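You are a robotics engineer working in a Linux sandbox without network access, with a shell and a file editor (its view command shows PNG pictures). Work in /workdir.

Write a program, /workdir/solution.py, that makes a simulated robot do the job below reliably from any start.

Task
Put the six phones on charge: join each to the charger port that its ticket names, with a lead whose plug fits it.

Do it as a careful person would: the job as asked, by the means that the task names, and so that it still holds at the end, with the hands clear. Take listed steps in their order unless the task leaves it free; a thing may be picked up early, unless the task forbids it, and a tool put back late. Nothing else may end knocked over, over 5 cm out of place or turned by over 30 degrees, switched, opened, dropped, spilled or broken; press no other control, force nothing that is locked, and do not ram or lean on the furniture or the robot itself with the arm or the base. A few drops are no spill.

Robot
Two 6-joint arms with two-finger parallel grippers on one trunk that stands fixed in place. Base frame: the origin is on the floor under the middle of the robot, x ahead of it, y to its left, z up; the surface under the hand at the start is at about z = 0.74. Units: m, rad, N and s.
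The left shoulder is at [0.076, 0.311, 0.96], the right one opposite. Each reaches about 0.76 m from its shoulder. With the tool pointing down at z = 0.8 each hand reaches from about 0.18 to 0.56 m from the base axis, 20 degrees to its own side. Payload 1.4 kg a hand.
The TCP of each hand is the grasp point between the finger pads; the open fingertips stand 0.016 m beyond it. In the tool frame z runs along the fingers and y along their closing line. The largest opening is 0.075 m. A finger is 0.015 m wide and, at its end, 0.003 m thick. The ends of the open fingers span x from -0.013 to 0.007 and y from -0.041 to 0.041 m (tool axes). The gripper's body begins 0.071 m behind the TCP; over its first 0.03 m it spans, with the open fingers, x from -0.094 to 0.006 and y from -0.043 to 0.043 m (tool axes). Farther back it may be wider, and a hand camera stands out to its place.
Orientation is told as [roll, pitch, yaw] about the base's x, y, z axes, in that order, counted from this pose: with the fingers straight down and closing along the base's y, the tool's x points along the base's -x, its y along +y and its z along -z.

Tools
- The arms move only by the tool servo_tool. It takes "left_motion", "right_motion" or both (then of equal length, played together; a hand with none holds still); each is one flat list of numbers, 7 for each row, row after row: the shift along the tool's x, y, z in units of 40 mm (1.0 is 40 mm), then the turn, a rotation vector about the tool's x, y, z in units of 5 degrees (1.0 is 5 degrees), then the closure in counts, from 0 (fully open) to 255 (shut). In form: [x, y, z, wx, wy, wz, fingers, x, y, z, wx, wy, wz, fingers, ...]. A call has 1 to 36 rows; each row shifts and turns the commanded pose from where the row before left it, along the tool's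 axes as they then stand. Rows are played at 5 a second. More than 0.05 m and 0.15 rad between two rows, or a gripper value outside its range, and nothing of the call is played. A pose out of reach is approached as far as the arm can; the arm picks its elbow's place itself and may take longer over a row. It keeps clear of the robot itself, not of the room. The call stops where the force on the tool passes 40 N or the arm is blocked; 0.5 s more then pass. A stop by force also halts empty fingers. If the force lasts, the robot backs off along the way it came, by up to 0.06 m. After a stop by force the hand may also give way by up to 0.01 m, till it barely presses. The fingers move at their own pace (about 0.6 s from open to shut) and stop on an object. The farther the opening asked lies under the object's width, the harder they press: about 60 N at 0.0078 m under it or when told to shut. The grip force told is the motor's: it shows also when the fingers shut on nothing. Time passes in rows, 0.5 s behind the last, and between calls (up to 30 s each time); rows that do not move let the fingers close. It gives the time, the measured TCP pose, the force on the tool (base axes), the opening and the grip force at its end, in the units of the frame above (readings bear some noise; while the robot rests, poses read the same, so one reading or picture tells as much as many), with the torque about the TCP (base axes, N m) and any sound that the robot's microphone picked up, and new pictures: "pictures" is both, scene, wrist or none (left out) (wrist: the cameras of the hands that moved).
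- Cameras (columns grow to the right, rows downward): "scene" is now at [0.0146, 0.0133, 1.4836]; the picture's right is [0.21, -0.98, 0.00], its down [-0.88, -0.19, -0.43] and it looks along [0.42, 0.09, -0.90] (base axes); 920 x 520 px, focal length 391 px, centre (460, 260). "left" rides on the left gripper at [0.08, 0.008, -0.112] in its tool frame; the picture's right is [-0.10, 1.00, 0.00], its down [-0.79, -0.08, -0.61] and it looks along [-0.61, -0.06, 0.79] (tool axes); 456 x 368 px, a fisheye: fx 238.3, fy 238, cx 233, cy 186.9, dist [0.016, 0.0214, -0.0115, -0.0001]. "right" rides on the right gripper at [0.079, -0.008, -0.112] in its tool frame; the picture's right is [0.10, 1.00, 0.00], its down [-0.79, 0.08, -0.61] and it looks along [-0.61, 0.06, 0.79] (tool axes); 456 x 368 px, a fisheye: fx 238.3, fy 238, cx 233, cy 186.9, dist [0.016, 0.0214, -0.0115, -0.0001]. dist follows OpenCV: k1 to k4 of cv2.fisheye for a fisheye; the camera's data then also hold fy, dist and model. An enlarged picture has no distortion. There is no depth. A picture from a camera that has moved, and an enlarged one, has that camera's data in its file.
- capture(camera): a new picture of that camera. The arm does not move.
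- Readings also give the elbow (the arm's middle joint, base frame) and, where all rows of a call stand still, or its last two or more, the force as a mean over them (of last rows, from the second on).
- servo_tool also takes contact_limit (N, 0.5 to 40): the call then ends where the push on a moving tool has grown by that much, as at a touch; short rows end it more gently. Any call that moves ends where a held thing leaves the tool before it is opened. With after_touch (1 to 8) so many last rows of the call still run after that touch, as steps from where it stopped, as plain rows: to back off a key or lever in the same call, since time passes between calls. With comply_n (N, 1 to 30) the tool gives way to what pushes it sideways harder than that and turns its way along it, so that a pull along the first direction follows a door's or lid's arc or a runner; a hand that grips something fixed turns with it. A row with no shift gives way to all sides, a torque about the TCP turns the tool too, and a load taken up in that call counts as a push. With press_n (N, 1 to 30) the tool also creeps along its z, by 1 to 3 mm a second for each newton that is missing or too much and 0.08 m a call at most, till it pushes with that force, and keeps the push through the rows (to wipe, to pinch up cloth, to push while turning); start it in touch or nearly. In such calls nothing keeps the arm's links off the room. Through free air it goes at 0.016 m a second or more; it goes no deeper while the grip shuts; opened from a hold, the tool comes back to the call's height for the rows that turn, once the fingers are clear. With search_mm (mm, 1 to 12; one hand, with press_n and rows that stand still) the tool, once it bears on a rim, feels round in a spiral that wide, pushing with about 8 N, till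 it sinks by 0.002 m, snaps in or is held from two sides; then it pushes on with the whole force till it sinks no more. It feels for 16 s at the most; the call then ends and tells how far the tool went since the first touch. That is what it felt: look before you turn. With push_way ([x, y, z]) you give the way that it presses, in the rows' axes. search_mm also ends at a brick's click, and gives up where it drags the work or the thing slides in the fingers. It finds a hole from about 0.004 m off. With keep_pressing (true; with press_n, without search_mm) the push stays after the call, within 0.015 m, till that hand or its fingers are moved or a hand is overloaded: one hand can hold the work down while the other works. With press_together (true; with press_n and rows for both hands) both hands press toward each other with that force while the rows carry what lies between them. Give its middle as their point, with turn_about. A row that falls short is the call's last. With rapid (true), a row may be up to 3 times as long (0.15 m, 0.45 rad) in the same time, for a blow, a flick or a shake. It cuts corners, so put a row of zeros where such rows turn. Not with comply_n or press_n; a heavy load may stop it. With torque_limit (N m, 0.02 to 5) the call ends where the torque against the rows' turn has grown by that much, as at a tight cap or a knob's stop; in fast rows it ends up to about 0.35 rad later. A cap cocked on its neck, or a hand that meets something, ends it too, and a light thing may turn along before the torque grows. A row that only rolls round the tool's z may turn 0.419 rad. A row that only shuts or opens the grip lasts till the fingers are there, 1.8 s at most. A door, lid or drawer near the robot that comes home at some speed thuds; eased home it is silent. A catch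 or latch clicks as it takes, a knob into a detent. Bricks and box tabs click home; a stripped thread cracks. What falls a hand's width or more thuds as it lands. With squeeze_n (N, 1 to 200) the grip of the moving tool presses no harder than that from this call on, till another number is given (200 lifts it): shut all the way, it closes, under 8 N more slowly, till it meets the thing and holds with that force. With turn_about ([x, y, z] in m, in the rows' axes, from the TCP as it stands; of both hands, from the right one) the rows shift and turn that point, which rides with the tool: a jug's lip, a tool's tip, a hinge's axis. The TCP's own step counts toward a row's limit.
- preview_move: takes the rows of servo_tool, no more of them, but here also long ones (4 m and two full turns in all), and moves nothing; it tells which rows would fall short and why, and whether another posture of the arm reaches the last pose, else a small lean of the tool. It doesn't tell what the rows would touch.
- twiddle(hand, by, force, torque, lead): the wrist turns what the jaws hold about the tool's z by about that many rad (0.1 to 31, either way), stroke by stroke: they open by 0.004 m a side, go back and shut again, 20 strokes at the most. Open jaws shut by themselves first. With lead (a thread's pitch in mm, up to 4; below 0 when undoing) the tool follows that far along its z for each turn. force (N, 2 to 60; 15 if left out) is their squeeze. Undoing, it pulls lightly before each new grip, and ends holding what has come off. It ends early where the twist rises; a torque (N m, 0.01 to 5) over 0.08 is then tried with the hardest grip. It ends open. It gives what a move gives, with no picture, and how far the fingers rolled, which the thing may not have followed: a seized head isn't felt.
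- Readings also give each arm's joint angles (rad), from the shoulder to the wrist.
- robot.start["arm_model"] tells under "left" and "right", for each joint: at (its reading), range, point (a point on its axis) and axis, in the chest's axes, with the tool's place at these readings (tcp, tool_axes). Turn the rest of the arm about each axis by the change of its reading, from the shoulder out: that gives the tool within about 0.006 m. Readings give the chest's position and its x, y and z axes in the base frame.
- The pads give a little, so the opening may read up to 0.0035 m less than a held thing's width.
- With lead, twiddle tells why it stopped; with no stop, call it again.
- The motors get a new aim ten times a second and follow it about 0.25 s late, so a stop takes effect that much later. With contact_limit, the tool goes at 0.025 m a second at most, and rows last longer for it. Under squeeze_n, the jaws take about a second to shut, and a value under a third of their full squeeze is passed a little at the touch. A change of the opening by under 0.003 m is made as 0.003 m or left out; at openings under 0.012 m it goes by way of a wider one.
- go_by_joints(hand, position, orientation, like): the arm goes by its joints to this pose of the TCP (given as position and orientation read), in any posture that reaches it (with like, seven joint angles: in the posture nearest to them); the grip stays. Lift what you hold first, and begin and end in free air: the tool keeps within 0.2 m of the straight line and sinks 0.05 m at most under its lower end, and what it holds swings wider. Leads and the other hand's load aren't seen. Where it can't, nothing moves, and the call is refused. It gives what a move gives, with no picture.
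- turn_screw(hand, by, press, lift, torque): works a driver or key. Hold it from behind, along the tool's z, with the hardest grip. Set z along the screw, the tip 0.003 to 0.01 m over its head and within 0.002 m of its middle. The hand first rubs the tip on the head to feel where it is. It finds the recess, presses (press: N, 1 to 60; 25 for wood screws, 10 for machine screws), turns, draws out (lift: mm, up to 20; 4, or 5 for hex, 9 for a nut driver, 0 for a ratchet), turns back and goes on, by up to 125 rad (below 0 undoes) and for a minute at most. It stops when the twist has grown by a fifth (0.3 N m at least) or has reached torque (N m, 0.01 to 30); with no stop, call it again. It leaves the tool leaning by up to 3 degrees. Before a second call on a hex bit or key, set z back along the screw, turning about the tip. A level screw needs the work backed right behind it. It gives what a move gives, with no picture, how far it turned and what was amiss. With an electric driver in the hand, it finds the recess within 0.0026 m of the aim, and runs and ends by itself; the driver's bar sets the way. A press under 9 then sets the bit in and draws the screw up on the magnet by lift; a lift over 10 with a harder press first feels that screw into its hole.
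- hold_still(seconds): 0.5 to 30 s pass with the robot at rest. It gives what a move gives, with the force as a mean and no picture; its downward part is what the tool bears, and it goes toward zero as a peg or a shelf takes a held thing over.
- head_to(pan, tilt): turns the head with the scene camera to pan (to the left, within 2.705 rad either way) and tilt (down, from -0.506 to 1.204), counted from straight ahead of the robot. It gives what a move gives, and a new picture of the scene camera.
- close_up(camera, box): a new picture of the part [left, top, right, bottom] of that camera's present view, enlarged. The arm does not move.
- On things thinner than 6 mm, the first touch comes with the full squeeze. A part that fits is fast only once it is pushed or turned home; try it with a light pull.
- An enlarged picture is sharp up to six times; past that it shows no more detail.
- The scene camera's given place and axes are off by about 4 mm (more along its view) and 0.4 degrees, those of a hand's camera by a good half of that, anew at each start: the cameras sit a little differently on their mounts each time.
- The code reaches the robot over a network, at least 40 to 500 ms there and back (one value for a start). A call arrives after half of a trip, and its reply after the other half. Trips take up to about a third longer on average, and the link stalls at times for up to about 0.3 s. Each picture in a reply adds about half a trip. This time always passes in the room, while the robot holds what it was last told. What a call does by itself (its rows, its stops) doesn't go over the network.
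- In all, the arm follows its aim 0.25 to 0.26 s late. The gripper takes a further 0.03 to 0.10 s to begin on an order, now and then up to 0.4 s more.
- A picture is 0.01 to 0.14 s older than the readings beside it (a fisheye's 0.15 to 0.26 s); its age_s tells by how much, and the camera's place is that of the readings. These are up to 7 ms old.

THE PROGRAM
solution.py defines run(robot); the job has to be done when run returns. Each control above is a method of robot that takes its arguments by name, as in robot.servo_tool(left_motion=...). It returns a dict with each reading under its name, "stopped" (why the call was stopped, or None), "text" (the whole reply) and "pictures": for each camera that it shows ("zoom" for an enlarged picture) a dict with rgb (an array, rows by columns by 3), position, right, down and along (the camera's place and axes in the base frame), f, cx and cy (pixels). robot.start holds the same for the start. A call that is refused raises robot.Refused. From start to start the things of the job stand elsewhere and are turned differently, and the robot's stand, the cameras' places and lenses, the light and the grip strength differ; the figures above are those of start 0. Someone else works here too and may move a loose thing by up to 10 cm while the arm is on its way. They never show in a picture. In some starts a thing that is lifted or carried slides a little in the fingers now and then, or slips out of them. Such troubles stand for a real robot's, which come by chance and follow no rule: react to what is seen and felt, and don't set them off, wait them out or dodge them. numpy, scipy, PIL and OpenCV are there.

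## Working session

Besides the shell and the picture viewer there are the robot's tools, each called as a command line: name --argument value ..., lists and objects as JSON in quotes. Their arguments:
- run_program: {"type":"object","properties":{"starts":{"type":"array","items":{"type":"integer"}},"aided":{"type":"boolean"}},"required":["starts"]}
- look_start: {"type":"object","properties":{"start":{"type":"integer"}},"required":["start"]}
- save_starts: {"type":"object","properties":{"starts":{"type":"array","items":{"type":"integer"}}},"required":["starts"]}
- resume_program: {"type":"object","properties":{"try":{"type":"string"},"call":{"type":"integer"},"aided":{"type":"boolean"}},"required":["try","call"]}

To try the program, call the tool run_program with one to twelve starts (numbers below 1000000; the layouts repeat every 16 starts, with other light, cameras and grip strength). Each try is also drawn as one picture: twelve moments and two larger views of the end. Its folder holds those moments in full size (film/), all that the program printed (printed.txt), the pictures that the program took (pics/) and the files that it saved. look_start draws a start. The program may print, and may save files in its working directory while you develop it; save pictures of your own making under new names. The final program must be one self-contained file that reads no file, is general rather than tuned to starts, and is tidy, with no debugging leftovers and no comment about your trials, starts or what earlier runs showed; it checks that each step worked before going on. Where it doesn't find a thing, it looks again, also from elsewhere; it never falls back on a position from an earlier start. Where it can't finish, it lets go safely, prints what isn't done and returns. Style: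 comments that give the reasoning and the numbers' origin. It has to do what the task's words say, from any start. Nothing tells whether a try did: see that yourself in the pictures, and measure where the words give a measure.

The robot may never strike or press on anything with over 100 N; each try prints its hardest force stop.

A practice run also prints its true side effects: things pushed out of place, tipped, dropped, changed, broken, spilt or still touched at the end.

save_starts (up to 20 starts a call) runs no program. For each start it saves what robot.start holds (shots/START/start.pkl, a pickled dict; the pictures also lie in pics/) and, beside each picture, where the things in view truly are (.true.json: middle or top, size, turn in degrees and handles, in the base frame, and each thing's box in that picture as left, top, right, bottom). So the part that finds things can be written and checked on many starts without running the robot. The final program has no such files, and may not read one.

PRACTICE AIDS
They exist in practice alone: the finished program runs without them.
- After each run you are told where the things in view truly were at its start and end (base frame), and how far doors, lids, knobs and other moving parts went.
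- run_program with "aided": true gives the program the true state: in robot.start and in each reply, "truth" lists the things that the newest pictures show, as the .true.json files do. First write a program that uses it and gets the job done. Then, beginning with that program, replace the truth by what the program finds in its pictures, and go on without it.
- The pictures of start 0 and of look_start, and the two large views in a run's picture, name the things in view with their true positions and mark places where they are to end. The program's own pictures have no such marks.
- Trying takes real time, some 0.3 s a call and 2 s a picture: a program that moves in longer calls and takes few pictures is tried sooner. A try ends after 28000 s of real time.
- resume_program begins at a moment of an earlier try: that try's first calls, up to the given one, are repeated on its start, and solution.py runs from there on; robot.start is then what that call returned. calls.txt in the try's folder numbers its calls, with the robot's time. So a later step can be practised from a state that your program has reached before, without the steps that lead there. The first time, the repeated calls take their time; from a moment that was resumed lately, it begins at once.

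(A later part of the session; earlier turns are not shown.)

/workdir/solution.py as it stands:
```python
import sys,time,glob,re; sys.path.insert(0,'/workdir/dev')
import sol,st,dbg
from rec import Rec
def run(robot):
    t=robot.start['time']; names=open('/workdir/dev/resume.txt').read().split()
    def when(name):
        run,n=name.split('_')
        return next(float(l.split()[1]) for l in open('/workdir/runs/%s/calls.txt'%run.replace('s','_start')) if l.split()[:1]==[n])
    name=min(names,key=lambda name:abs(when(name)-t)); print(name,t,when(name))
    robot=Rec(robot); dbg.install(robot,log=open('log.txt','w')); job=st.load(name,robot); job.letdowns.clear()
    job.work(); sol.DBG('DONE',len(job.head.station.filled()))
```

View /workdir/v/a.png

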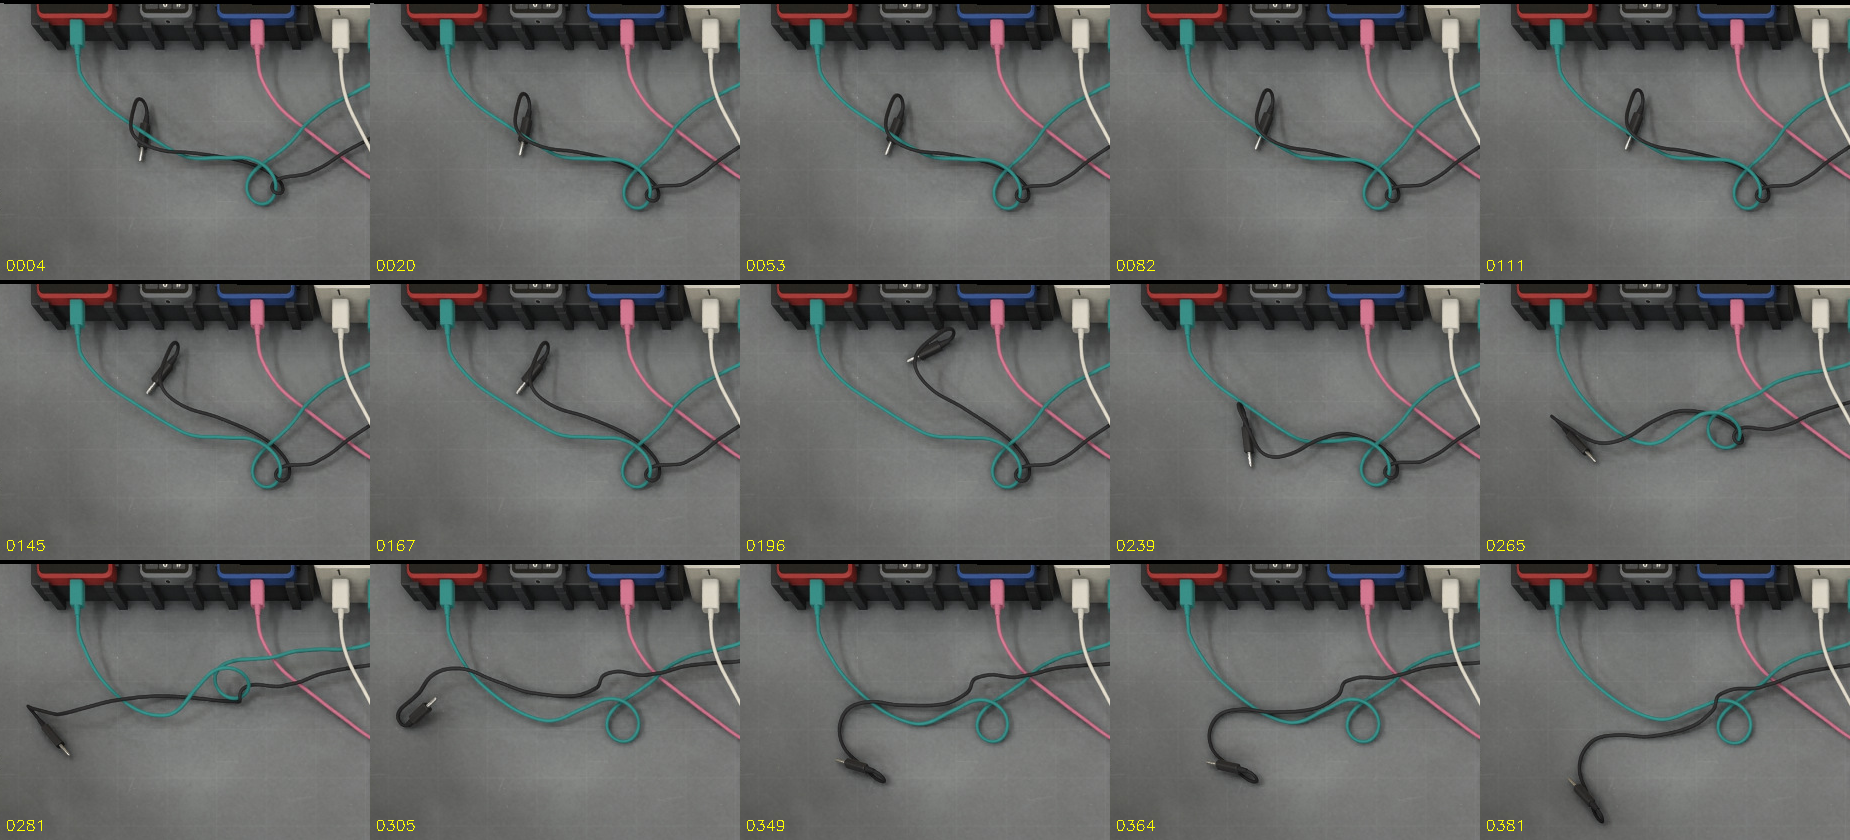

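```bash
cd /workdir && python3 dev/final.py solution.py && wc -l solution.py && sed -n 1,330p solution.py
```

```text
1862 lines
1861 solution.py
"""Put six phones on charge.

The head camera finds the charger and the phones, reads the tickets, and after every step shows where
the leads lie. A hand takes a plug off the mat, sees with its own camera how the plug sits and where
the port is, rubs the tip over the port till it catches, and pushes till the catch is heard to snap.
A step that fails leaves the hand empty and parked, and the next look at the table decides what follows.

Lengths are in mm and angles in rad, unless said otherwise. Poses are 4 x 4 matrices. The station frame
has its origin on the mat under the middle of the charger's face, x into the charger, y to the left, z up.
"""
from collections import Counter
from contextlib import contextmanager, suppress
from copy import copy
from functools import cache
from itertools import product

import cv2
import numpy as np
from scipy import ndimage
from scipy.linalg import block_diag
from scipy.optimize import linear_sum_assignment
from scipy.spatial.transform import Rotation

DEG = np.pi / 180
X, Y, Z = np.eye(3)


class Setback(Exception):
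    """A step did not work out; the hand has to let go and the table be looked at anew."""


# ---------------------------------------------------------------- geometry

def rigid(shift=(0, 0, 0), turn=np.eye(3)):
    pose = np.eye(4)
    pose[:3, :3], pose[:3, 3] = turn, shift
    return pose


def turned(axis, angle):
    return rigid(turn=Rotation.from_rotvec(np.multiply(axis, angle)).as_matrix())


def motion(six):
    """The pose that a shift and a rotation vector stand for."""
    return rigid(six[:3], Rotation.from_rotvec(six[3:]).as_matrix())


def as_six(pose):
    return np.r_[pose[:3, 3], Rotation.from_matrix(pose[:3, :3]).as_rotvec()]


def inverse(pose):
    return rigid(-pose[:3, :3].T @ pose[:3, 3], pose[:3, :3].T)


def carry(pose, points):
    return np.asarray(points, float) @ pose[:3, :3].T + pose[:3, 3]


def between(start, end, part):
    """The pose so far along the straight way from start to end."""
    return start @ motion(as_six(inverse(start) @ end) * part)


def heading(pose):
    return np.arctan2(pose[1, 0], pose[0, 0])


def spread(mm, degrees):
    """Covariance of a pose from the standard deviations of its shifts and turns."""
    return np.diag(np.r_[np.ones(3) * mm, np.ones(3) * degrees * DEG] ** 2)


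def corners(xs, ys, zs):
    return np.array([(x, y, z) for x in xs for y in ys for z in zs], float)


# ---------------------------------------------------------------- pictures

class View:
    """A pinhole picture. `told` is the camera's pose as the robot gives it, `pose` the best
    guess of it in the station frame; its axes are the picture's right, down and along."""

    def __init__(self, picture, correction=np.eye(4)):
        self.rgb = picture["rgb"].astype(np.float32)
        self.f = picture["f"]
        self.centre = np.array([picture["cx"], picture["cy"]]) - 0.5
        self.size = np.array(self.rgb.shape[1::-1])
        self.told = camera_pose(picture)
        self.pose = correction @ self.told

    def pixels(self, seen):
        """Pixels of points given in the camera's frame."""
        return self.centre + self.f * seen[..., :2] / np.maximum(seen[..., 2:], 1.0)

    def project(self, points):
        return self.pixels(carry(inverse(self.pose), points))

    def inside(self, pixels, margin=0):
        return np.all((pixels >= margin) & (pixels <= self.size - 1 - margin), axis=-1)

    def cover(self, solids):
        """Mask of what convex solids hide; each is given by its corners in the station frame."""
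        mask = np.zeros(self.rgb.shape[:2], np.uint8)
        for solid in solids:
            cv2.fillConvexPoly(mask, cv2.convexHull(self.project(solid).round().astype(np.int32)), 1)
        return mask


def camera_pose(picture):
    axes = np.column_stack([picture["right"], picture["down"], picture["along"]])
    return rigid(1000 * np.asarray(picture["position"]), Rotation.from_matrix(axes).as_matrix())


def sample(image, pixels):
    pixels = pixels.astype(np.float32)
    return cv2.remap(image, pixels[..., 0], pixels[..., 1], cv2.INTER_LINEAR, borderMode=cv2.BORDER_REPLICATE)


def lattice(xs, ys, zs):
    """Points of a plane, one of the three being a single number; rows and columns as given."""
    return np.stack(np.meshgrid(xs, ys, zs, indexing="ij"), -1).squeeze()


def flatten(views, points):
    """Picture of a lattice of points, each from the view that has it farthest from its border."""
    image = np.zeros(points.shape[:2] + (3,), np.float32)
    best = np.zeros(points.shape[:2])
    for view in views:
        pixels = view.project(points)
        room = np.minimum(pixels, view.size - 1 - pixels).min(-1)
        image[room > best] = sample(view.rgb, pixels)[room > best]
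        best = np.maximum(best, room)
    return image


def profiles(image, pixels, normals, reach):
    """The image along each normal, in steps of a pixel, averaged a little along the edge."""
    line = pixels[:, None] + normals[:, None] * np.arange(-reach, reach + 1)[:, None]
    side = normals[:, None, ::-1] * (1, -1)
    return np.mean([sample(image, line + side * k) for k in (-1.5, 0, 1.5)], axis=0)


def steepest(slope, fit_to_be_edge, reach):
    """Offset of the steepest allowed place within reach of each profile's middle; nan for none."""
    offsets = np.arange(slope.shape[1]) - slope.shape[1] // 2
    before, after = np.roll(slope, 1, 1), np.roll(slope, -1, 1)
    peak = (slope >= before) & (slope > after) & fit_to_be_edge & (np.abs(offsets) <= reach)
    worth = np.where(peak, slope / (1 + (offsets / reach) ** 2), 0)
    at = np.arange(len(slope)), worth.argmax(1)
    vertex = (before[at] - after[at]) / np.minimum(2 * (before[at] + after[at] - 2 * slope[at]), -1e-6)
    return np.where(worth[at] > 0, offsets[at[1]] + vertex, np.nan)


def fit_pose(view, guess, doubt, outline, find, reaches, noise, change=np.zeros(6)):
    """Fit a thing's edges to a picture, by robust least squares with the guess as a prior.

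    guess: the thing's pose in the camera's frame; doubt: its covariance, in the thing's frame.
    outline(pose) gives points on edges (thing's frame), their normals in the picture and tags;
    find(pixels, normals, tags, reach) how far along its normal each edge is seen.
    reaches: how far to look in each round (mm); noise: the error of one such sighting (mm).
    Returns the correction of the guess, its covariance, the points and which of them agree.
    """
    # A seventh unknown is how far blur and glare push all edges outwards.
    prior, change = np.linalg.inv(block_diag(doubt, 0.08 ** 2)), np.r_[change, 0]
    for reach in reaches:
        pose = guess @ motion(change[:6])
        points, normals, tags = outline(pose)
        if len(points) == 0:
            return change[:6], doubt, points, np.zeros(0, bool)
        seen = carry(pose, points)
        scale = view.f / seen[:, 2]
        offsets = find(view.pixels(seen), normals, tags, max(2, round(reach * np.median(scale))))
        found = np.isfinite(offsets)
        across = np.c_[normals, -np.sum(normals * seen[:, :2], 1) / seen[:, 2]] @ pose[:3, :3]
        slopes = np.c_[across, np.cross(points, across), np.ones(len(points))]
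        wanted = np.nan_to_num(offsets) / scale + slopes[:, :6] @ change[:6]
        fine = max(0.15, 0.5 / np.median(scale))  # neither model nor picture is better than this
        for width in np.maximum(fine, reach * np.array([1, 0.5, 0.3, 0.2, 0.2])):
            weights = found / (1 + ((wanted - slopes @ change) / width) ** 2) / noise ** 2
            known = prior + slopes.T @ (slopes * weights[:, None])
            change = np.linalg.solve(known, slopes.T @ (weights * wanted))
    agree = found & (np.abs(wanted - slopes @ change) < 2.5 * fine)
    return change[:6], np.linalg.inv(known)[:6, :6], points, agree


# ---------------------------------------------------------------- the station

# Sizes of the equipment, measured from pictures.
PORT_HEIGHT = 30.0                       # every port, on the charger and on the cradled phones
PORT_PITCH = 34.0
CHARGER_TOP, CHARGER_HALF = 50.0, 106.0
NUMBER_X, NUMBER_HALF = 21.85, (16.5, 14.0)  # black number plates on the charger's top
PHONE_TOP = 36.7
TICKET_HALF = (20.1, 19.1)
OPENING = {"wide": (6.7, 2.9), "small": (4.5, 1.45), "pin": (1.9, 1.9)}  # half width, half height


class Port:
    def __init__(self, name, kind, y):
        self.name, self.kind = name, kind
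        self.place = np.array([0.0, y, PORT_HEIGHT])
        self.colour = None  # of the lead that is plugged in

    def edges(self):
        half_width, half_height = OPENING[self.kind]
        if self.kind != "pin":
            return panel_edges(self.place, Y * half_width, Z * half_height, 1)
        angles = np.arange(32) * np.pi / 16
        out = np.outer(np.cos(angles), Y) + np.outer(np.sin(angles), Z)
        return np.hstack([self.place + out * half_width, out, np.cross(out, X), np.ones((32, 1))])


def panel_edges(middle, first, second, sign):
    """Samples of a rectangle's edges, kept off its corners: rows of point, outward direction,
    direction along the edge, and +1 where the outside is the brighter side, else -1."""
    rows = []
    for out, along in ((first, second), (-first, second), (second, first), (-second, first)):
        length = np.linalg.norm(along)
        for part in np.linspace(-0.65, 0.65, 7 if length > 4 else 4):
            rows.append(np.r_[middle + out + part * along, out / np.linalg.norm(out), along / length, sign])
    return np.array(rows)


class Station:
    """The charger and the phones in a row with it, as edges that a camera can be located by."""

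    def __init__(self):
        self.charger = [Port(f"charger port {k + 1}", "wide", (2.5 - k) * PORT_PITCH) for k in range(6)]
        self.phones = []   # their ports
        self.tickets = []  # middles, in the order of the phones

    def filled(self):
        return [port for port in self.charger + self.phones if port.colour]

    def obstacles(self):
        """Points on what the fingers can run into: the top edge of the charger and the phones, the
        cradles' posts, which stand out by 8 mm on either side of a phone's port, and the plugs that are in."""
        ys = np.arange(-450.0, 450, 2)
        aside = np.abs(ys[:, None] - [port.place[1] for port in self.phones]).min(1)
        tops = np.where(np.abs(ys) < CHARGER_HALF, CHARGER_TOP, PHONE_TOP)
        edge = np.c_[-8 * ((aside > 17) & (aside < 32)), ys, tops]
        return np.vstack([edge] + [self.plug_in(port) for port in self.filled()])

    @staticmethod
    def plug_in(port):
        """Points on the plug that sits, or will sit, in a port, with its stiff sleeve."""
        shape = SHAPES[port.kind]
        body = corners(np.arange(-shape.length, 0, 4), np.array([-0.5, 0, 0.5]) * shape.width, (-4, 4))
        return port.place + np.vstack([body, corners(-shape.length - np.array([4, 8]), (-2.5, 2.5), (-2.5, 2.5))])

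    def edges(self):
        plates = [panel_edges(np.array([NUMBER_X, port.place[1], CHARGER_TOP]),
                              X * NUMBER_HALF[0], Y * NUMBER_HALF[1], 1) for port in self.charger]
        tickets = [panel_edges(middle, X * TICKET_HALF[0], Y * TICKET_HALF[1], -1) for middle in self.tickets]
        return np.vstack(plates + tickets + [port.edges() for port in self.charger + self.phones if not port.colour])

    def locate(self, view, doubt, hidden=()):
        """Correct view.pose by the edges in sight. Returns the covariance left and the number
        of edge samples that agree, with the share that they make up of those in sight."""
        edges = self.edges()
        mask = view.cover(hidden)
        pixels = view.project(edges[:, :3])
        edges = edges[view.inside(pixels, 5) & (sample(mask, pixels[None])[0] == 0)]
        if len(edges) < 8:
            return doubt, 0, 0.0
        guess = inverse(view.pose)
        change, left, _, agree = fit_edges(view, guess, edges, doubt, (3.0, 2.0, 1.2, 0.7, 0.5),
                                           rough_change(view, edges, doubt))
        view.pose = inverse(guess @ motion(change))
        return left, agree.sum(), agree.mean()


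def edge_normals(view, pose, edges):
    """Pixels of edge samples and their normals in the picture, pointing to the brighter side."""
    pixels, out, along = (view.pixels(carry(pose, edges[:, :3] + 0.1 * step))
                          for step in (0, edges[:, 3:6], edges[:, 6:9]))
    normals = (along - pixels)[:, ::-1] * (1, -1)
    normals *= (np.sign(np.sum(normals * (out - pixels), 1)) * edges[:, 9])[:, None]
    return pixels, normals / (np.linalg.norm(normals, axis=1, keepdims=True) + 1e-12)


def fit_edges(view, guess, edges, doubt, reaches, change=np.zeros(6)):
    grey = view.rgb.mean(2)

    def outline(pose):
        return edges[:, :3], edge_normals(view, pose, edges)[1], None

    def find(pixels, normals, _, reach):
        line = profiles(grey, pixels, normals, reach + 4)
        slope = ndimage.gaussian_filter1d(line, 1.0, order=1)
        return steepest(slope, slope > 2.0 + 0.03 * line, reach)  # well above the cameras' grain

    return fit_pose(view, guess, doubt, outline, find, reaches, 0.4, change)


def rough_change(view, edges, doubt):
    """Where the edges fit the picture best, of all shifts, rolls and distances that the doubt allows.
    The search is done at one pixel to the millimetre."""
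    guess, points = inverse(view.pose), edges[:, :3]
    middle, ahead = points.mean(0), view.pose[:3, 2]
    shrink = min(1.0, carry(guess, middle)[2] / view.f)
    slopes = np.stack([(view.pixels(carry(guess @ motion(step), points)) - view.project(points)) / 1e-4
                       for step in 1e-4 * np.eye(6)], -1)
    reach = int(np.clip(3 * shrink * np.sqrt(np.trace(slopes.mean(0) @ doubt @ slopes.mean(0).T)), 3, 45))
    roll_steps = int(2.5 * np.sqrt(ahead @ doubt[3:, 3:] @ ahead) / DEG)
    towards = np.r_[ahead, np.cross(middle, ahead)]
    range_step = 0.025 * carry(guess, middle)[2]
    range_steps = int(2.5 * np.sqrt(towards @ doubt @ towards) / range_step)

    grey = np.log(cv2.resize(view.rgb.mean(2), None, fx=shrink, fy=shrink, interpolation=cv2.INTER_AREA) + 40)
    rise = np.stack([ndimage.gaussian_filter(grey, 1.0, order=order) for order in ((0, 1), (1, 0))], -1)
    rise = np.pad(np.clip(rise, -0.1, 0.1), ((2 * reach,) * 2, (2 * reach,) * 2, (0, 0)))
    windows = np.lib.stride_tricks.sliding_window_view(rise, (2 * reach + 1,) * 2, axis=(0, 1))
    best, wanted = -np.inf, None
    for roll in np.arange(-roll_steps, roll_steps + 1) * DEG:
        for farther in np.arange(-range_steps, range_steps + 1) * range_step:
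            pose = guess @ rigid(middle + ahead * farther) @ turned(ahead, roll) @ rigid(-middle)
            pixels, normals = edge_normals(view, pose, edges)
            u, v = np.clip(((pixels + 0.5) * shrink).astype(int) + reach, 0, np.array(windows.shape[1::-1]) - 1).T
            score = np.tensordot(normals.astype(np.float32), windows[v, u], 2)
            if score.max() > best:
                shift = np.array(np.unravel_index(score.argmax(), score.shape)[::-1]) - reach
                best, wanted = score.max(), pixels + shift / shrink
    slopes, weight = slopes.reshape(-1, 6), 10 * shrink ** 2 / len(points)
    return np.linalg.solve(np.linalg.inv(doubt) + weight * slopes.T @ slopes,
                           weight * slopes.T @ (wanted - view.project(points)).ravel())
```

run_program --starts '[144,145,146,147,148,149,151,153,154,156,158,159]'

```text
start 144: the program ran to its end; ended at 794 s after 504 calls; force stops 0; side effects: none; picture: runs/053_start144/film.png
truly, at the start (base frame, m): white lead middle [0.346, -0.005, 0.742]; white wide plug middle [0.488, -0.022, 0.744], turned -105.0 degrees; white small plug middle [0.478, -0.062, 0.744], turned -105.0 degrees; black lead middle [0.37, 0.342, 0.742]; black wide plug middle [0.514, 0.342, 0.744], turned -98.0 degrees; black pin plug middle [0.511, 0.3, 0.744], turned -98.0 degrees; yellow lead middle [0.37, -0.192, 0.742]; yellow wide plug middle [0.514, -0.171, 0.744], turned -112.0 degrees; yellow small plug middle [0.499, -0.21, 0.744], turned -112.0 degrees; teal lead middle [0.333, 0.289, 0.743]; teal wide plug middle [0.468, 0.248, 0.744], turned -110.0 degrees; teal small plug middle [0.455, 0.208, 0.744], turned -117.0 degrees; pink lead middle [0.301, 0.136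, 0.742]; pink wide plug middle [0.433, 0.081, 0.744], turned -121.0 degrees; pink small plug middle [0.412, 0.044, 0.744], turned -121.0 degrees; brown lead middle [0.275, -0.083, 0.742]
truly, at the end (base frame, m): white lead middle [0.407, -0.02, 0.75]; white wide plug middle [0.531, 0.105, 0.772], turned -90.0 degrees; white small plug middle [0.531, -0.146, 0.772], turned -90.0 degrees; black lead middle [0.441, 0.149, 0.756]; black wide plug middle [0.53, 0.003, 0.772], turned -91.0 degrees; black pin plug middle [0.535, 0.272, 0.772], turned -90.0 degrees; yellow lead middle [0.402, -0.152, 0.751]; yellow wide plug middle [0.53, -0.031, 0.772], turned -90.0 degrees; yellow small plug middle [0.531, -0.234, 0.772], turned -90.0 degrees; teal lead middle [0.435, 0.208, 0.755]; teal wide plug middle [0.531, 0.071, 0.772], turned -90.0 degrees; teal small plug middle [0.531, 0.359, 0.771], turned -90.0 degrees; pink lead middle [0.423, 0.059, 0.754]; pink wide plug middle [0.53, -0.065, 0.772], turned -90.0 degrees; pink small plug middle [0.531, 0.186, 0.771], turned -90.0 degrees; brown lead middle [0.43, -0.142, 0.754]

start 145: the program ran to its end; ended at 704 s after 499 calls; force stops 0; side effects: none; picture: runs/053_start145/film.png
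truly, at the start (base frame, m): white lead middle [0.309, 0.044, 0.742]; white wide plug middle [0.45, 0.021, 0.744], turned -108.0 degrees; white small plug middle [0.438, -0.019, 0.744], turned -108.0 degrees; black lead middle [0.308, 0.218, 0.742]; black wide plug middle [0.422, 0.305, 0.745], turned -64.0 degrees; black pin plug middle [0.446, 0.27, 0.744], turned -62.0 degrees; yellow lead middle [0.32, -0.236, 0.743]; yellow wide plug middle [0.461, -0.241, 0.744], turned -98.0 degrees; yellow small plug middle [0.458, -0.283, 0.744], turned -100.0 degrees; teal lead middle [0.297, 0.246, 0.743]; teal wide plug middle [0.438, 0.21, 0.745], turned -115.0 degrees; teal small plug middle [0.417, 0.169, 0.744], turned -111.0 degrees; pink lead middle [0.365, 0.107, 0.743]; pink wide plug middle [0.494, 0.176, 0.744], turned -94.0 degrees; pink small plug middle [0.492, 0.134, 0.744], turned -94.0 degrees; brown lead middle [0.295, -0.193, 0.742]
truly, at the end (base frame, m): white lead middle [0.406, -0.023, 0.751]; white wide plug middle [0.531, 0.105, 0.772], turned -90.0 degrees; white small plug middle [0.531, -0.146, 0.772], turned -90.0 degrees; black lead middle [0.43, 0.137, 0.752]; black wide plug middle [0.53, 0.003, 0.772], turned -90.0 degrees; black pin plug middle [0.535, 0.272, 0.772], turned -90.0 degrees; yellow lead middle [0.399, -0.132, 0.752]; yellow wide plug middle [0.531, -0.031, 0.772], turned -90.0 degrees; yellow small plug middle [0.531, -0.234, 0.772], turned -90.0 degrees; teal lead middle [0.43, 0.217, 0.754]; teal wide plug middle [0.531, 0.071, 0.772], turned -90.0 degrees; teal small plug middle [0.531, 0.36, 0.772], turned -90.0 degrees; pink lead middle [0.427, 0.055, 0.754]; pink wide plug middle [0.53, -0.065, 0.772], turned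 -90.0 degrees; pink small plug middle [0.531, 0.186, 0.772], turned -90.0 degrees; brown lead middle [0.429, -0.144, 0.754]

start 146: the program ran to its end; ended at 860 s after 493 calls; force stops 0; side effects: none; picture: runs/053_start146/film.png
truly, at the start (base frame, m): white lead middle [0.325, 0.043, 0.743]; white wide plug middle [0.465, 0.013, 0.744], turned -112.0 degrees; white small plug middle [0.451, -0.027, 0.744], turned -111.0 degrees; black lead middle [0.337, 0.402, 0.742]; black wide plug middle [0.468, 0.344, 0.744], turned -122.0 degrees; black pin plug middle [0.449, 0.306, 0.744], turned -122.0 degrees; yellow lead middle [0.273, -0.22, 0.742]; yellow wide plug middle [0.413, -0.247, 0.744], turned -110.0 degrees; yellow small plug middle [0.4, -0.287, 0.744], turned -110.0 degrees; teal lead middle [0.313, 0.187, 0.742]; teal wide plug middle [0.45, 0.231, 0.744], turned -81.0 degrees; teal small plug middle [0.457, 0.189, 0.744], turned -81.0 degrees; pink lead middle [0.311, 0.113, 0.743]; pink wide plug middle [0.456, 0.128, 0.744], turned -91.0 degrees; pink small plug middle [0.45, 0.088, 0.744], turned -92.0 degrees; brown lead middle [0.337, -0.193, 0.742]
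truly, at the end (base frame, m): white lead middle [0.405, -0.022, 0.752]; white wide plug middle [0.531, 0.105, 0.772], turned -90.0 degrees; white small plug middle [0.531, -0.146, 0.772], turned -91.0 degrees; black lead middle [0.417, 0.141, 0.761]; black wide plug middle [0.53, 0.003, 0.772], turned -90.0 degrees; black pin plug middle [0.535, 0.272, 0.772], turned 89.0 degrees; yellow lead middle [0.399, -0.13, 0.752]; yellow wide plug middle [0.531, -0.031, 0.772], turned -90.0 degrees; yellow small plug middle [0.531, -0.234, 0.771], turned -90.0 degrees; teal lead middle [0.439, 0.214, 0.754]; teal wide plug middle [0.531, 0.071, 0.772], turned -90.0 degrees; teal small plug middle [0.531, 0.36, 0.772], turned -89.0 degrees; pink lead middle [0.423, 0.059, 0.752]; pink wide plug middle [0.53, -0.065, 0.772], turned -91.0 degrees; pink small plug middle [0.531, 0.185, 0.772], turned -90.0 degrees; brown lead middle [0.432, -0.138, 0.754]

start 147: the program ran to its end; ended at 964 s after 551 calls; force stops 0; side effects: none; picture: runs/053_start147/film.png
truly, at the start (base frame, m): white lead middle [0.354, 0.02, 0.744]; white wide plug middle [0.498, -0.008, 0.744], turned -109.0 degrees; white small plug middle [0.477, -0.046, 0.744], turned -106.0 degrees; black lead middle [0.358, 0.369, 0.742]; black wide plug middle [0.498, 0.394, 0.744], turned -88.0 degrees; black pin plug middle [0.504, 0.352, 0.744], turned -88.0 degrees; yellow lead middle [0.301, -0.305, 0.742]; yellow wide plug middle [0.407, -0.209, 0.744], turned -56.0 degrees; yellow small plug middle [0.431, -0.244, 0.744], turned -56.0 degrees; teal lead middle [0.331, 0.234, 0.742]; teal wide plug middle [0.469, 0.198, 0.744], turned -113.0 degrees; teal small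 plug middle [0.453, 0.159, 0.744], turned -113.0 degrees; pink lead middle [0.296, 0.034, 0.743]; pink wide plug middle [0.428, 0.087, 0.744], turned -77.0 degrees; pink small plug middle [0.44, 0.049, 0.744], turned -76.0 degrees; brown lead middle [0.261, -0.032, 0.742]
truly, at the end (base frame, m): white lead middle [0.412, -0.031, 0.752]; white wide plug middle [0.531, 0.105, 0.772], turned -90.0 degrees; white small plug middle [0.531, -0.145, 0.772], turned -90.0 degrees; black lead middle [0.427, 0.139, 0.753]; black wide plug middle [0.53, 0.003, 0.772], turned -91.0 degrees; black pin plug middle [0.535, 0.272, 0.772], turned -90.0 degrees; yellow lead middle [0.399, -0.134, 0.752]; yellow wide plug middle [0.53, -0.031, 0.772], turned -90.0 degrees; yellow small plug middle [0.531, -0.234, 0.772], turned -90.0 degrees; teal lead middle [0.433, 0.214, 0.752]; teal wide plug middle [0.531, 0.071, 0.772], turned -90.0 degrees; teal small plug middle [0.531, 0.36, 0.772], turned -90.0 degrees; pink lead middle [0.439, 0.047, 0.754]; pink wide plug middle [0.53, -0.065, 0.772], turned -90.0 degrees; pink small plug middle [0.531, 0.185, 0.772], turned -89.0 degrees; brown lead middle [0.441, -0.117, 0.758]

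start 148: the program ran to its end; ended at 796 s after 503 calls; force stops 0; side effects: none; picture: runs/053_start148/film.png
truly, at the start (base frame, m): white lead middle [0.309, -0.064, 0.742]; white wide plug middle [0.451, -0.047, 0.744], turned -92.0 degrees; white small plug middle [0.45, -0.089, 0.744], turned -92.0 degrees; black lead middle [0.337, 0.281, 0.742]; black wide plug middle [0.479, 0.293, 0.744], turned -94.0 degrees; black pin plug middle [0.481, 0.25, 0.744], turned -94.0 degrees; yellow lead middle [0.315, -0.32, 0.742]; yellow wide plug middle [0.453, -0.284, 0.744], turned -84.0 degrees; yellow small plug middle [0.458, -0.326, 0.744], turned -84.0 degrees; teal lead middle [0.362, 0.137, 0.742]; teal wide plug middle [0.483, 0.213, 0.744], turned -66.0 degrees; teal small plug middle [0.501, 0.175, 0.744], turned -66.0 degrees; pink lead middle [0.294, 0.036, 0.742]; pink wide plug middle [0.434, 0.066, 0.744], turned -87.0 degrees; pink small plug middle [0.437, 0.024, 0.744], turned -87.0 degrees; brown lead middle [0.372, -0.169, 0.742]
truly, at the end (base frame, m): white lead middle [0.406, -0.018, 0.752]; white wide plug middle [0.531, 0.105, 0.772], turned -90.0 degrees; white small plug middle [0.531, -0.146, 0.772], turned -90.0 degrees; black lead middle [0.437, 0.141, 0.751]; black wide plug middle [0.53, 0.003, 0.772], turned -90.0 degrees; black pin plug middle [0.535, 0.272, 0.772], turned -90.0 degrees; yellow lead middle [0.399, -0.13, 0.753]; yellow wide plug middle [0.53, -0.031, 0.772], turned -90.0 degrees; yellow small plug middle [0.531, -0.234, 0.772], turned -90.0 degrees; teal lead middle [0.444, 0.207, 0.757]; teal wide plug middle [0.531, 0.071, 0.772], turned -90.0 degrees; teal small plug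 middle [0.531, 0.359, 0.772], turned -89.0 degrees; pink lead middle [0.424, 0.06, 0.751]; pink wide plug middle [0.53, -0.065, 0.772], turned -90.0 degrees; pink small plug middle [0.531, 0.185, 0.772], turned -90.0 degrees; brown lead middle [0.43, -0.143, 0.753]

start 149: the program ran to its end; ended at 773 s after 542 calls; force stops 0; side effects: none; picture: runs/053_start149/film.png
truly, at the start (base frame, m): white lead middle [0.296, 0.008, 0.742]; white wide plug middle [0.438, 0.022, 0.744], turned -93.0 degrees; white small plug middle [0.437, -0.02, 0.744], turned -93.0 degrees; black lead middle [0.298, 0.276, 0.742]; black wide plug middle [0.416, 0.358, 0.744], turned -65.0 degrees; black pin plug middle [0.438, 0.322, 0.744], turned -63.0 degrees; yellow lead middle [0.318, -0.215, 0.743]; yellow wide plug middle [0.454, -0.248, 0.744], turned -109.0 degrees; yellow small plug middle [0.445, -0.29, 0.744], turned -114.0 degrees; teal lead middle [0.377, 0.253, 0.743]; teal wide plug middle [0.517, 0.234, 0.744], turned -103.0 degrees; teal small plug middle [0.509, 0.193, 0.744], turned -108.0 degrees; pink lead middle [0.333, 0.159, 0.742]; pink wide plug middle [0.474, 0.131, 0.744], turned -110.0 degrees; pink small plug middle [0.46, 0.091, 0.744], turned -110.0 degrees; brown lead middle [0.278, -0.153, 0.742]
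truly, at the end (base frame, m): white lead middle [0.406, -0.02, 0.751]; white wide plug middle [0.531, 0.105, 0.772], turned -90.0 degrees; white small plug middle [0.531, -0.145, 0.772], turned -90.0 degrees; black lead middle [0.428, 0.144, 0.756]; black wide plug middle [0.53, 0.003, 0.772], turned -91.0 degrees; black pin plug middle [0.535, 0.271, 0.772], turned -90.0 degrees; yellow lead middle [0.4, -0.131, 0.751]; yellow wide plug middle [0.53, -0.031, 0.772], turned -90.0 degrees; yellow small plug middle [0.531, -0.235, 0.772], turned -90.0 degrees; teal lead middle [0.455, 0.21, 0.753]; teal wide plug middle [0.53, 0.071, 0.772], turned -90.0 degrees; teal small plug middle [0.531, 0.359, 0.772], turned -90.0 degrees; pink lead middle [0.421, 0.063, 0.753]; pink wide plug middle [0.53, -0.065, 0.772], turned -91.0 degrees; pink small plug middle [0.531, 0.185, 0.771], turned -90.0 degrees; brown lead middle [0.429, -0.143, 0.755]

start 151: the program ran to its end; ended at 919 s after 616 calls; force stops 0; side effects: none; picture: runs/053_start151/film.png
truly, at the start (base frame, m): white lead middle [0.324, 0.064, 0.744]; white wide plug middle [0.455, 0.006, 0.744], turned -122.0 degrees; white small plug middle [0.433, -0.029, 0.744], turned -123.0 degrees; black lead middle [0.297, 0.249, 0.742]; black wide plug middle [0.414, 0.332, 0.744], turned -63.0 degrees; black pin plug middle [0.437, 0.297, 0.744], turned -63.0 degrees; yellow lead middle [0.317, -0.173, 0.743]; yellow wide plug middle [0.458, -0.207, 0.744], turned -112.0 degrees; yellow small plug middle [0.437, -0.247, 0.744], turned -108.0 degrees; teal lead middle [0.367, 0.109, 0.743]; teal wide plug middle [0.487, 0.187, 0.744], turned -67.0 degrees; teal small plug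 middle [0.505, 0.15, 0.744], turned -67.0 degrees; pink lead middle [0.311, 0.1, 0.745]; pink wide plug middle [0.447, 0.146, 0.744], turned -79.0 degrees; pink small plug middle [0.454, 0.104, 0.744], turned -78.0 degrees; brown lead middle [0.304, -0.196, 0.743]
truly, at the end (base frame, m): white lead middle [0.455, -0.011, 0.755]; white wide plug middle [0.53, 0.105, 0.772], turned -90.0 degrees; white small plug middle [0.531, -0.145, 0.772], turned -91.0 degrees; black lead middle [0.419, 0.151, 0.757]; black wide plug middle [0.53, 0.003, 0.772], turned -93.0 degrees; black pin plug middle [0.535, 0.272, 0.772], turned -90.0 degrees; yellow lead middle [0.425, -0.186, 0.755]; yellow wide plug middle [0.53, -0.031, 0.772], turned -90.0 degrees; yellow small plug middle [0.531, -0.234, 0.772], turned -90.0 degrees; teal lead middle [0.47, 0.17, 0.757]; teal wide plug middle [0.531, 0.071, 0.772], turned -90.0 degrees; teal small plug middle [0.531, 0.359, 0.772], turned -89.0 degrees; pink lead middle [0.442, 0.059, 0.756]; pink wide plug middle [0.53, -0.065, 0.772], turned -90.0 degrees; pink small plug middle [0.531, 0.185, 0.772], turned -90.0 degrees; brown lead middle [0.442, -0.133, 0.758]

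start 153: the program ran to its end; ended at 762 s after 499 calls; force stops 0; side effects: none; picture: runs/053_start153/film.png
truly, at the start (base frame, m): white lead middle [0.313, -0.098, 0.743]; white wide plug middle [0.433, -0.012, 0.744], turned -61.0 degrees; white small plug middle [0.448, -0.06, 0.744], turned -63.0 degrees; black lead middle [0.365, 0.314, 0.742]; black wide plug middle [0.492, 0.289, 0.744], turned -89.0 degrees; black pin plug middle [0.498, 0.247, 0.744], turned -89.0 degrees; yellow lead middle [0.369, -0.369, 0.742]; yellow wide plug middle [0.486, -0.287, 0.744], turned -63.0 degrees; yellow small plug middle [0.505, -0.324, 0.744], turned -63.0 degrees; teal lead middle [0.301, 0.261, 0.742]; teal wide plug middle [0.443, 0.248, 0.744], turned -104.0 degrees; teal small plug middle [0.434, 0.207, 0.744], turned -104.0 degrees; pink lead middle [0.345, 0.031, 0.742]; pink wide plug middle [0.454, 0.122, 0.744], turned -59.0 degrees; pink small plug middle [0.478, 0.087, 0.744], turned -59.0 degrees; brown lead middle [0.339, -0.085, 0.743]
truly, at the end (base frame, m): white lead middle [0.48, -0.046, 0.755]; white wide plug middle [0.531, 0.105, 0.772], turned -89.0 degrees; white small plug middle [0.531, -0.146, 0.772], turned -90.0 degrees; black lead middle [0.46, 0.177, 0.761]; black wide plug middle [0.53, 0.003, 0.772], turned -90.0 degrees; black pin plug middle [0.535, 0.272, 0.772], turned -90.0 degrees; yellow lead middle [0.421, -0.134, 0.756]; yellow wide plug middle [0.531, -0.031, 0.772], turned -90.0 degrees; yellow small plug middle [0.531, -0.234, 0.772], turned -90.0 degrees; teal lead middle [0.432, 0.214, 0.755]; teal wide plug middle [0.531, 0.071, 0.772], turned -90.0 degrees; teal small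 plug middle [0.531, 0.359, 0.772], turned -90.0 degrees; pink lead middle [0.424, 0.061, 0.752]; pink wide plug middle [0.53, -0.065, 0.772], turned -91.0 degrees; pink small plug middle [0.531, 0.186, 0.772], turned -90.0 degrees; brown lead middle [0.479, -0.126, 0.758]

start 154: the program ran to its end; ended at 840 s after 520 calls; force stops 0; side effects: none; picture: runs/053_start154/film.png
truly, at the start (base frame, m): white lead middle [0.346, 0.031, 0.743]; white wide plug middle [0.493, 0.008, 0.744], turned -97.0 degrees; white small plug middle [0.471, -0.022, 0.744], turned -103.0 degrees; black lead middle [0.35, 0.378, 0.742]; black wide plug middle [0.482, 0.322, 0.744], turned -121.0 degrees; black pin plug middle [0.464, 0.284, 0.744], turned -121.0 degrees; yellow lead middle [0.373, -0.31, 0.742]; yellow wide plug middle [0.505, -0.253, 0.744], turned -75.0 degrees; yellow small plug middle [0.516, -0.294, 0.744], turned -75.0 degrees; teal lead middle [0.278, 0.238, 0.742]; teal wide plug middle [0.412, 0.188, 0.744], turned -119.0 degrees; teal small plug middle [0.392, 0.151, 0.744], turned -119.0 degrees; pink lead middle [0.354, 0.07, 0.743]; pink wide plug middle [0.495, 0.093, 0.744], turned -89.0 degrees; pink small plug middle [0.497, 0.052, 0.744], turned -92.0 degrees; brown lead middle [0.356, -0.227, 0.742]
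truly, at the end (base frame, m): white lead middle [0.408, -0.017, 0.75]; white wide plug middle [0.531, 0.105, 0.772], turned -90.0 degrees; white small plug middle [0.531, -0.146, 0.772], turned -90.0 degrees; black lead middle [0.427, 0.136, 0.752]; black wide plug middle [0.531, 0.003, 0.772], turned -90.0 degrees; black pin plug middle [0.535, 0.272, 0.772], turned -90.0 degrees; yellow lead middle [0.401, -0.147, 0.751]; yellow wide plug middle [0.53, -0.031, 0.772], turned -90.0 degrees; yellow small plug middle [0.531, -0.234, 0.772], turned -90.0 degrees; teal lead middle [0.432, 0.217, 0.754]; teal wide plug middle [0.531, 0.071, 0.772], turned -90.0 degrees; teal small plug middle [0.532, 0.36, 0.772], turned -90.0 degrees; pink lead middle [0.43, 0.061, 0.753]; pink wide plug middle [0.53, -0.065, 0.772], turned -90.0 degrees; pink small plug middle [0.531, 0.186, 0.772], turned -90.0 degrees; brown lead middle [0.429, -0.143, 0.755]

start 156: the program ran to its end; ended at 1014 s after 582 calls; force stops 0; side effects: none; picture: runs/053_start156/film.png
truly, at the start (base frame, m): white lead middle [0.38, -0.156, 0.743]; white wide plug middle [0.505, -0.099, 0.744], turned -72.0 degrees; white small plug middle [0.519, -0.139, 0.744], turned -72.0 degrees; black lead middle [0.33, 0.277, 0.742]; black wide plug middle [0.461, 0.33, 0.744], turned -77.0 degrees; black pin plug middle [0.478, 0.292, 0.744], turned -76.0 degrees; yellow lead middle [0.368, -0.276, 0.742]; yellow wide plug middle [0.487, -0.196, 0.744], turned -65.0 degrees; yellow small plug middle [0.506, -0.234, 0.744], turned -65.0 degrees; teal lead middle [0.335, 0.224, 0.743]; teal wide plug middle [0.477, 0.209, 0.744], turned -104.0 degrees; teal small plug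 middle [0.468, 0.168, 0.744], turned -105.0 degrees; pink lead middle [0.344, 0.103, 0.742]; pink wide plug middle [0.486, 0.116, 0.744], turned -93.0 degrees; pink small plug middle [0.485, 0.074, 0.744], turned -93.0 degrees; brown lead middle [0.293, -0.069, 0.742]
truly, at the end (base frame, m): white lead middle [0.408, -0.018, 0.753]; white wide plug middle [0.531, 0.105, 0.772], turned -90.0 degrees; white small plug middle [0.531, -0.146, 0.772], turned -90.0 degrees; black lead middle [0.419, 0.15, 0.758]; black wide plug middle [0.53, 0.003, 0.771], turned -90.0 degrees; black pin plug middle [0.535, 0.272, 0.772], turned -90.0 degrees; yellow lead middle [0.401, -0.135, 0.75]; yellow wide plug middle [0.53, -0.031, 0.772], turned -90.0 degrees; yellow small plug middle [0.531, -0.233, 0.771], turned -90.0 degrees; teal lead middle [0.434, 0.215, 0.754]; teal wide plug middle [0.531, 0.071, 0.772], turned -90.0 degrees; teal small plug middle [0.531, 0.359, 0.772], turned -90.0 degrees; pink lead middle [0.423, 0.059, 0.751]; pink wide plug middle [0.53, -0.065, 0.772], turned -90.0 degrees; pink small plug middle [0.531, 0.185, 0.772], turned -90.0 degrees; brown lead middle [0.429, -0.145, 0.755]

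start 158: the program ran to its end; ended at 707 s after 506 calls; force stops 0; side effects: none; picture: runs/053_start158/film.png
truly, at the start (base frame, m): white lead middle [0.277, -0.007, 0.742]; white wide plug middle [0.417, 0.018, 0.744], turned -88.0 degrees; white small plug middle [0.42, -0.024, 0.744], turned -88.0 degrees; black lead middle [0.276, 0.271, 0.743]; black wide plug middle [0.409, 0.336, 0.744], turned -76.0 degrees; black pin plug middle [0.415, 0.294, 0.744], turned -70.0 degrees; yellow lead middle [0.328, -0.378, 0.742]; yellow wide plug middle [0.428, -0.276, 0.744], turned -53.0 degrees; yellow small plug middle [0.454, -0.309, 0.744], turned -53.0 degrees; teal lead middle [0.31, 0.264, 0.743]; teal wide plug middle [0.435, 0.197, 0.744], turned -123.0 degrees; teal small plug middle [0.411, 0.162, 0.744], turned -128.0 degrees; pink lead middle [0.361, 0.067, 0.742]; pink wide plug middle [0.5, 0.038, 0.744], turned -110.0 degrees; pink small plug middle [0.486, -0.002, 0.744], turned -110.0 degrees; brown lead middle [0.312, -0.179, 0.742]
truly, at the end (base frame, m): white lead middle [0.405, -0.022, 0.751]; white wide plug middle [0.531, 0.105, 0.772], turned -90.0 degrees; white small plug middle [0.531, -0.146, 0.772], turned -90.0 degrees; black lead middle [0.461, 0.146, 0.764]; black wide plug middle [0.53, 0.003, 0.772], turned -90.0 degrees; black pin plug middle [0.535, 0.272, 0.772], turned -91.0 degrees; yellow lead middle [0.4, -0.133, 0.752]; yellow wide plug middle [0.53, -0.031, 0.772], turned -90.0 degrees; yellow small plug middle [0.531, -0.234, 0.772], turned -90.0 degrees; teal lead middle [0.466, 0.195, 0.762]; teal wide plug middle [0.53, 0.071, 0.772], turned -90.0 degrees; teal small plug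 middle [0.531, 0.359, 0.772], turned -88.0 degrees; pink lead middle [0.424, 0.065, 0.751]; pink wide plug middle [0.53, -0.065, 0.772], turned -90.0 degrees; pink small plug middle [0.531, 0.186, 0.771], turned -90.0 degrees; brown lead middle [0.429, -0.144, 0.754]

start 159: the program ran to its end; ended at 774 s after 568 calls; force stops 0; side effects: none; picture: runs/053_start159/film.png
truly, at the start (base frame, m): white lead middle [0.301, 0.007, 0.743]; white wide plug middle [0.446, 0.004, 0.744], turned -97.0 degrees; white small plug middle [0.435, -0.032, 0.744], turned -90.0 degrees; black lead middle [0.355, 0.33, 0.742]; black wide plug middle [0.498, 0.341, 0.744], turned -94.0 degrees; black pin plug middle [0.499, 0.298, 0.744], turned -94.0 degrees; yellow lead middle [0.295, -0.348, 0.742]; yellow wide plug middle [0.401, -0.251, 0.744], turned -56.0 degrees; yellow small plug middle [0.425, -0.286, 0.744], turned -56.0 degrees; teal lead middle [0.313, 0.243, 0.742]; teal wide plug middle [0.456, 0.228, 0.744], turned -104.0 degrees; teal small plug middle [0.446, 0.187, 0.744], turned -105.0 degrees; pink lead middle [0.312, 0.041, 0.742]; pink wide plug middle [0.445, 0.104, 0.744], turned -67.0 degrees; pink small plug middle [0.45, 0.06, 0.744], turned -69.0 degrees; brown lead middle [0.308, -0.181, 0.742]
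truly, at the end (base frame, m): white lead middle [0.408, -0.019, 0.75]; white wide plug middle [0.531, 0.105, 0.772], turned -90.0 degrees; white small plug middle [0.531, -0.146, 0.772], turned -90.0 degrees; black lead middle [0.438, 0.142, 0.755]; black wide plug middle [0.53, 0.003, 0.772], turned -90.0 degrees; black pin plug middle [0.535, 0.272, 0.772], turned -90.0 degrees; yellow lead middle [0.399, -0.13, 0.752]; yellow wide plug middle [0.531, -0.031, 0.772], turned -90.0 degrees; yellow small plug middle [0.531, -0.234, 0.772], turned -90.0 degrees; teal lead middle [0.44, 0.196, 0.758]; teal wide plug middle [0.531, 0.071, 0.772], turned -90.0 degrees; teal small plug middle [0.531, 0.359, 0.772], turned -89.0 degrees; pink lead middle [0.435, 0.076, 0.752]; pink wide plug middle [0.53, -0.065, 0.772], turned -90.0 degrees; pink small plug middle [0.531, 0.186, 0.771], turned -91.0 degrees; brown lead middle [0.43, -0.142, 0.753]
```

```bash
cd /workdir && cp solution.py dev/final_053.py && cp -r src src_053 && ls runs/053_start144 runs/053_start144/film; wc -c runs/053_*/printed.txt | head -13; ls runs/053_start144/pics | tail -6; tail -8 runs/053_start144/calls.txt | cut -c1-200
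```

```text
runs/053_start144:
calls.txt
film
film.png
pics
printed.txt
solution.py

runs/053_start144/film:
00_0s.png
01_46s.png
02_70s.png
03_107s.png
04_136s.png
05_203s.png
06_252s.png
07_348s.png
08_431s.png
09_593s.png
10_698s.png
11_794s.png
0 runs/053_start144/printed.txt
0 runs/053_start145/printed.txt
0 runs/053_start146/printed.txt
0 runs/053_start147/printed.txt
0 runs/053_start148/printed.txt
0 runs/053_start149/printed.txt
0 runs/053_start151/printed.txt
0 runs/053_start153/printed.txt
0 runs/053_start154/printed.txt
0 runs/053_start156/printed.txt
0 runs/053_start158/printed.txt
0 runs/053_start159/printed.txt
0 total
552_zoom.json
552_zoom.png
553_zoom.json
553_zoom.png
554_zoom.json
554_zoom.png
497 789.0 s servo_tool
498 789.9 s servo_tool
499 791.2 s servo_tool
500 792.5 s go_by_joints
501 792.8 s close_up
502 793.1 s close_up
503 793.4 s close_up
504 793.7 s close_up
```

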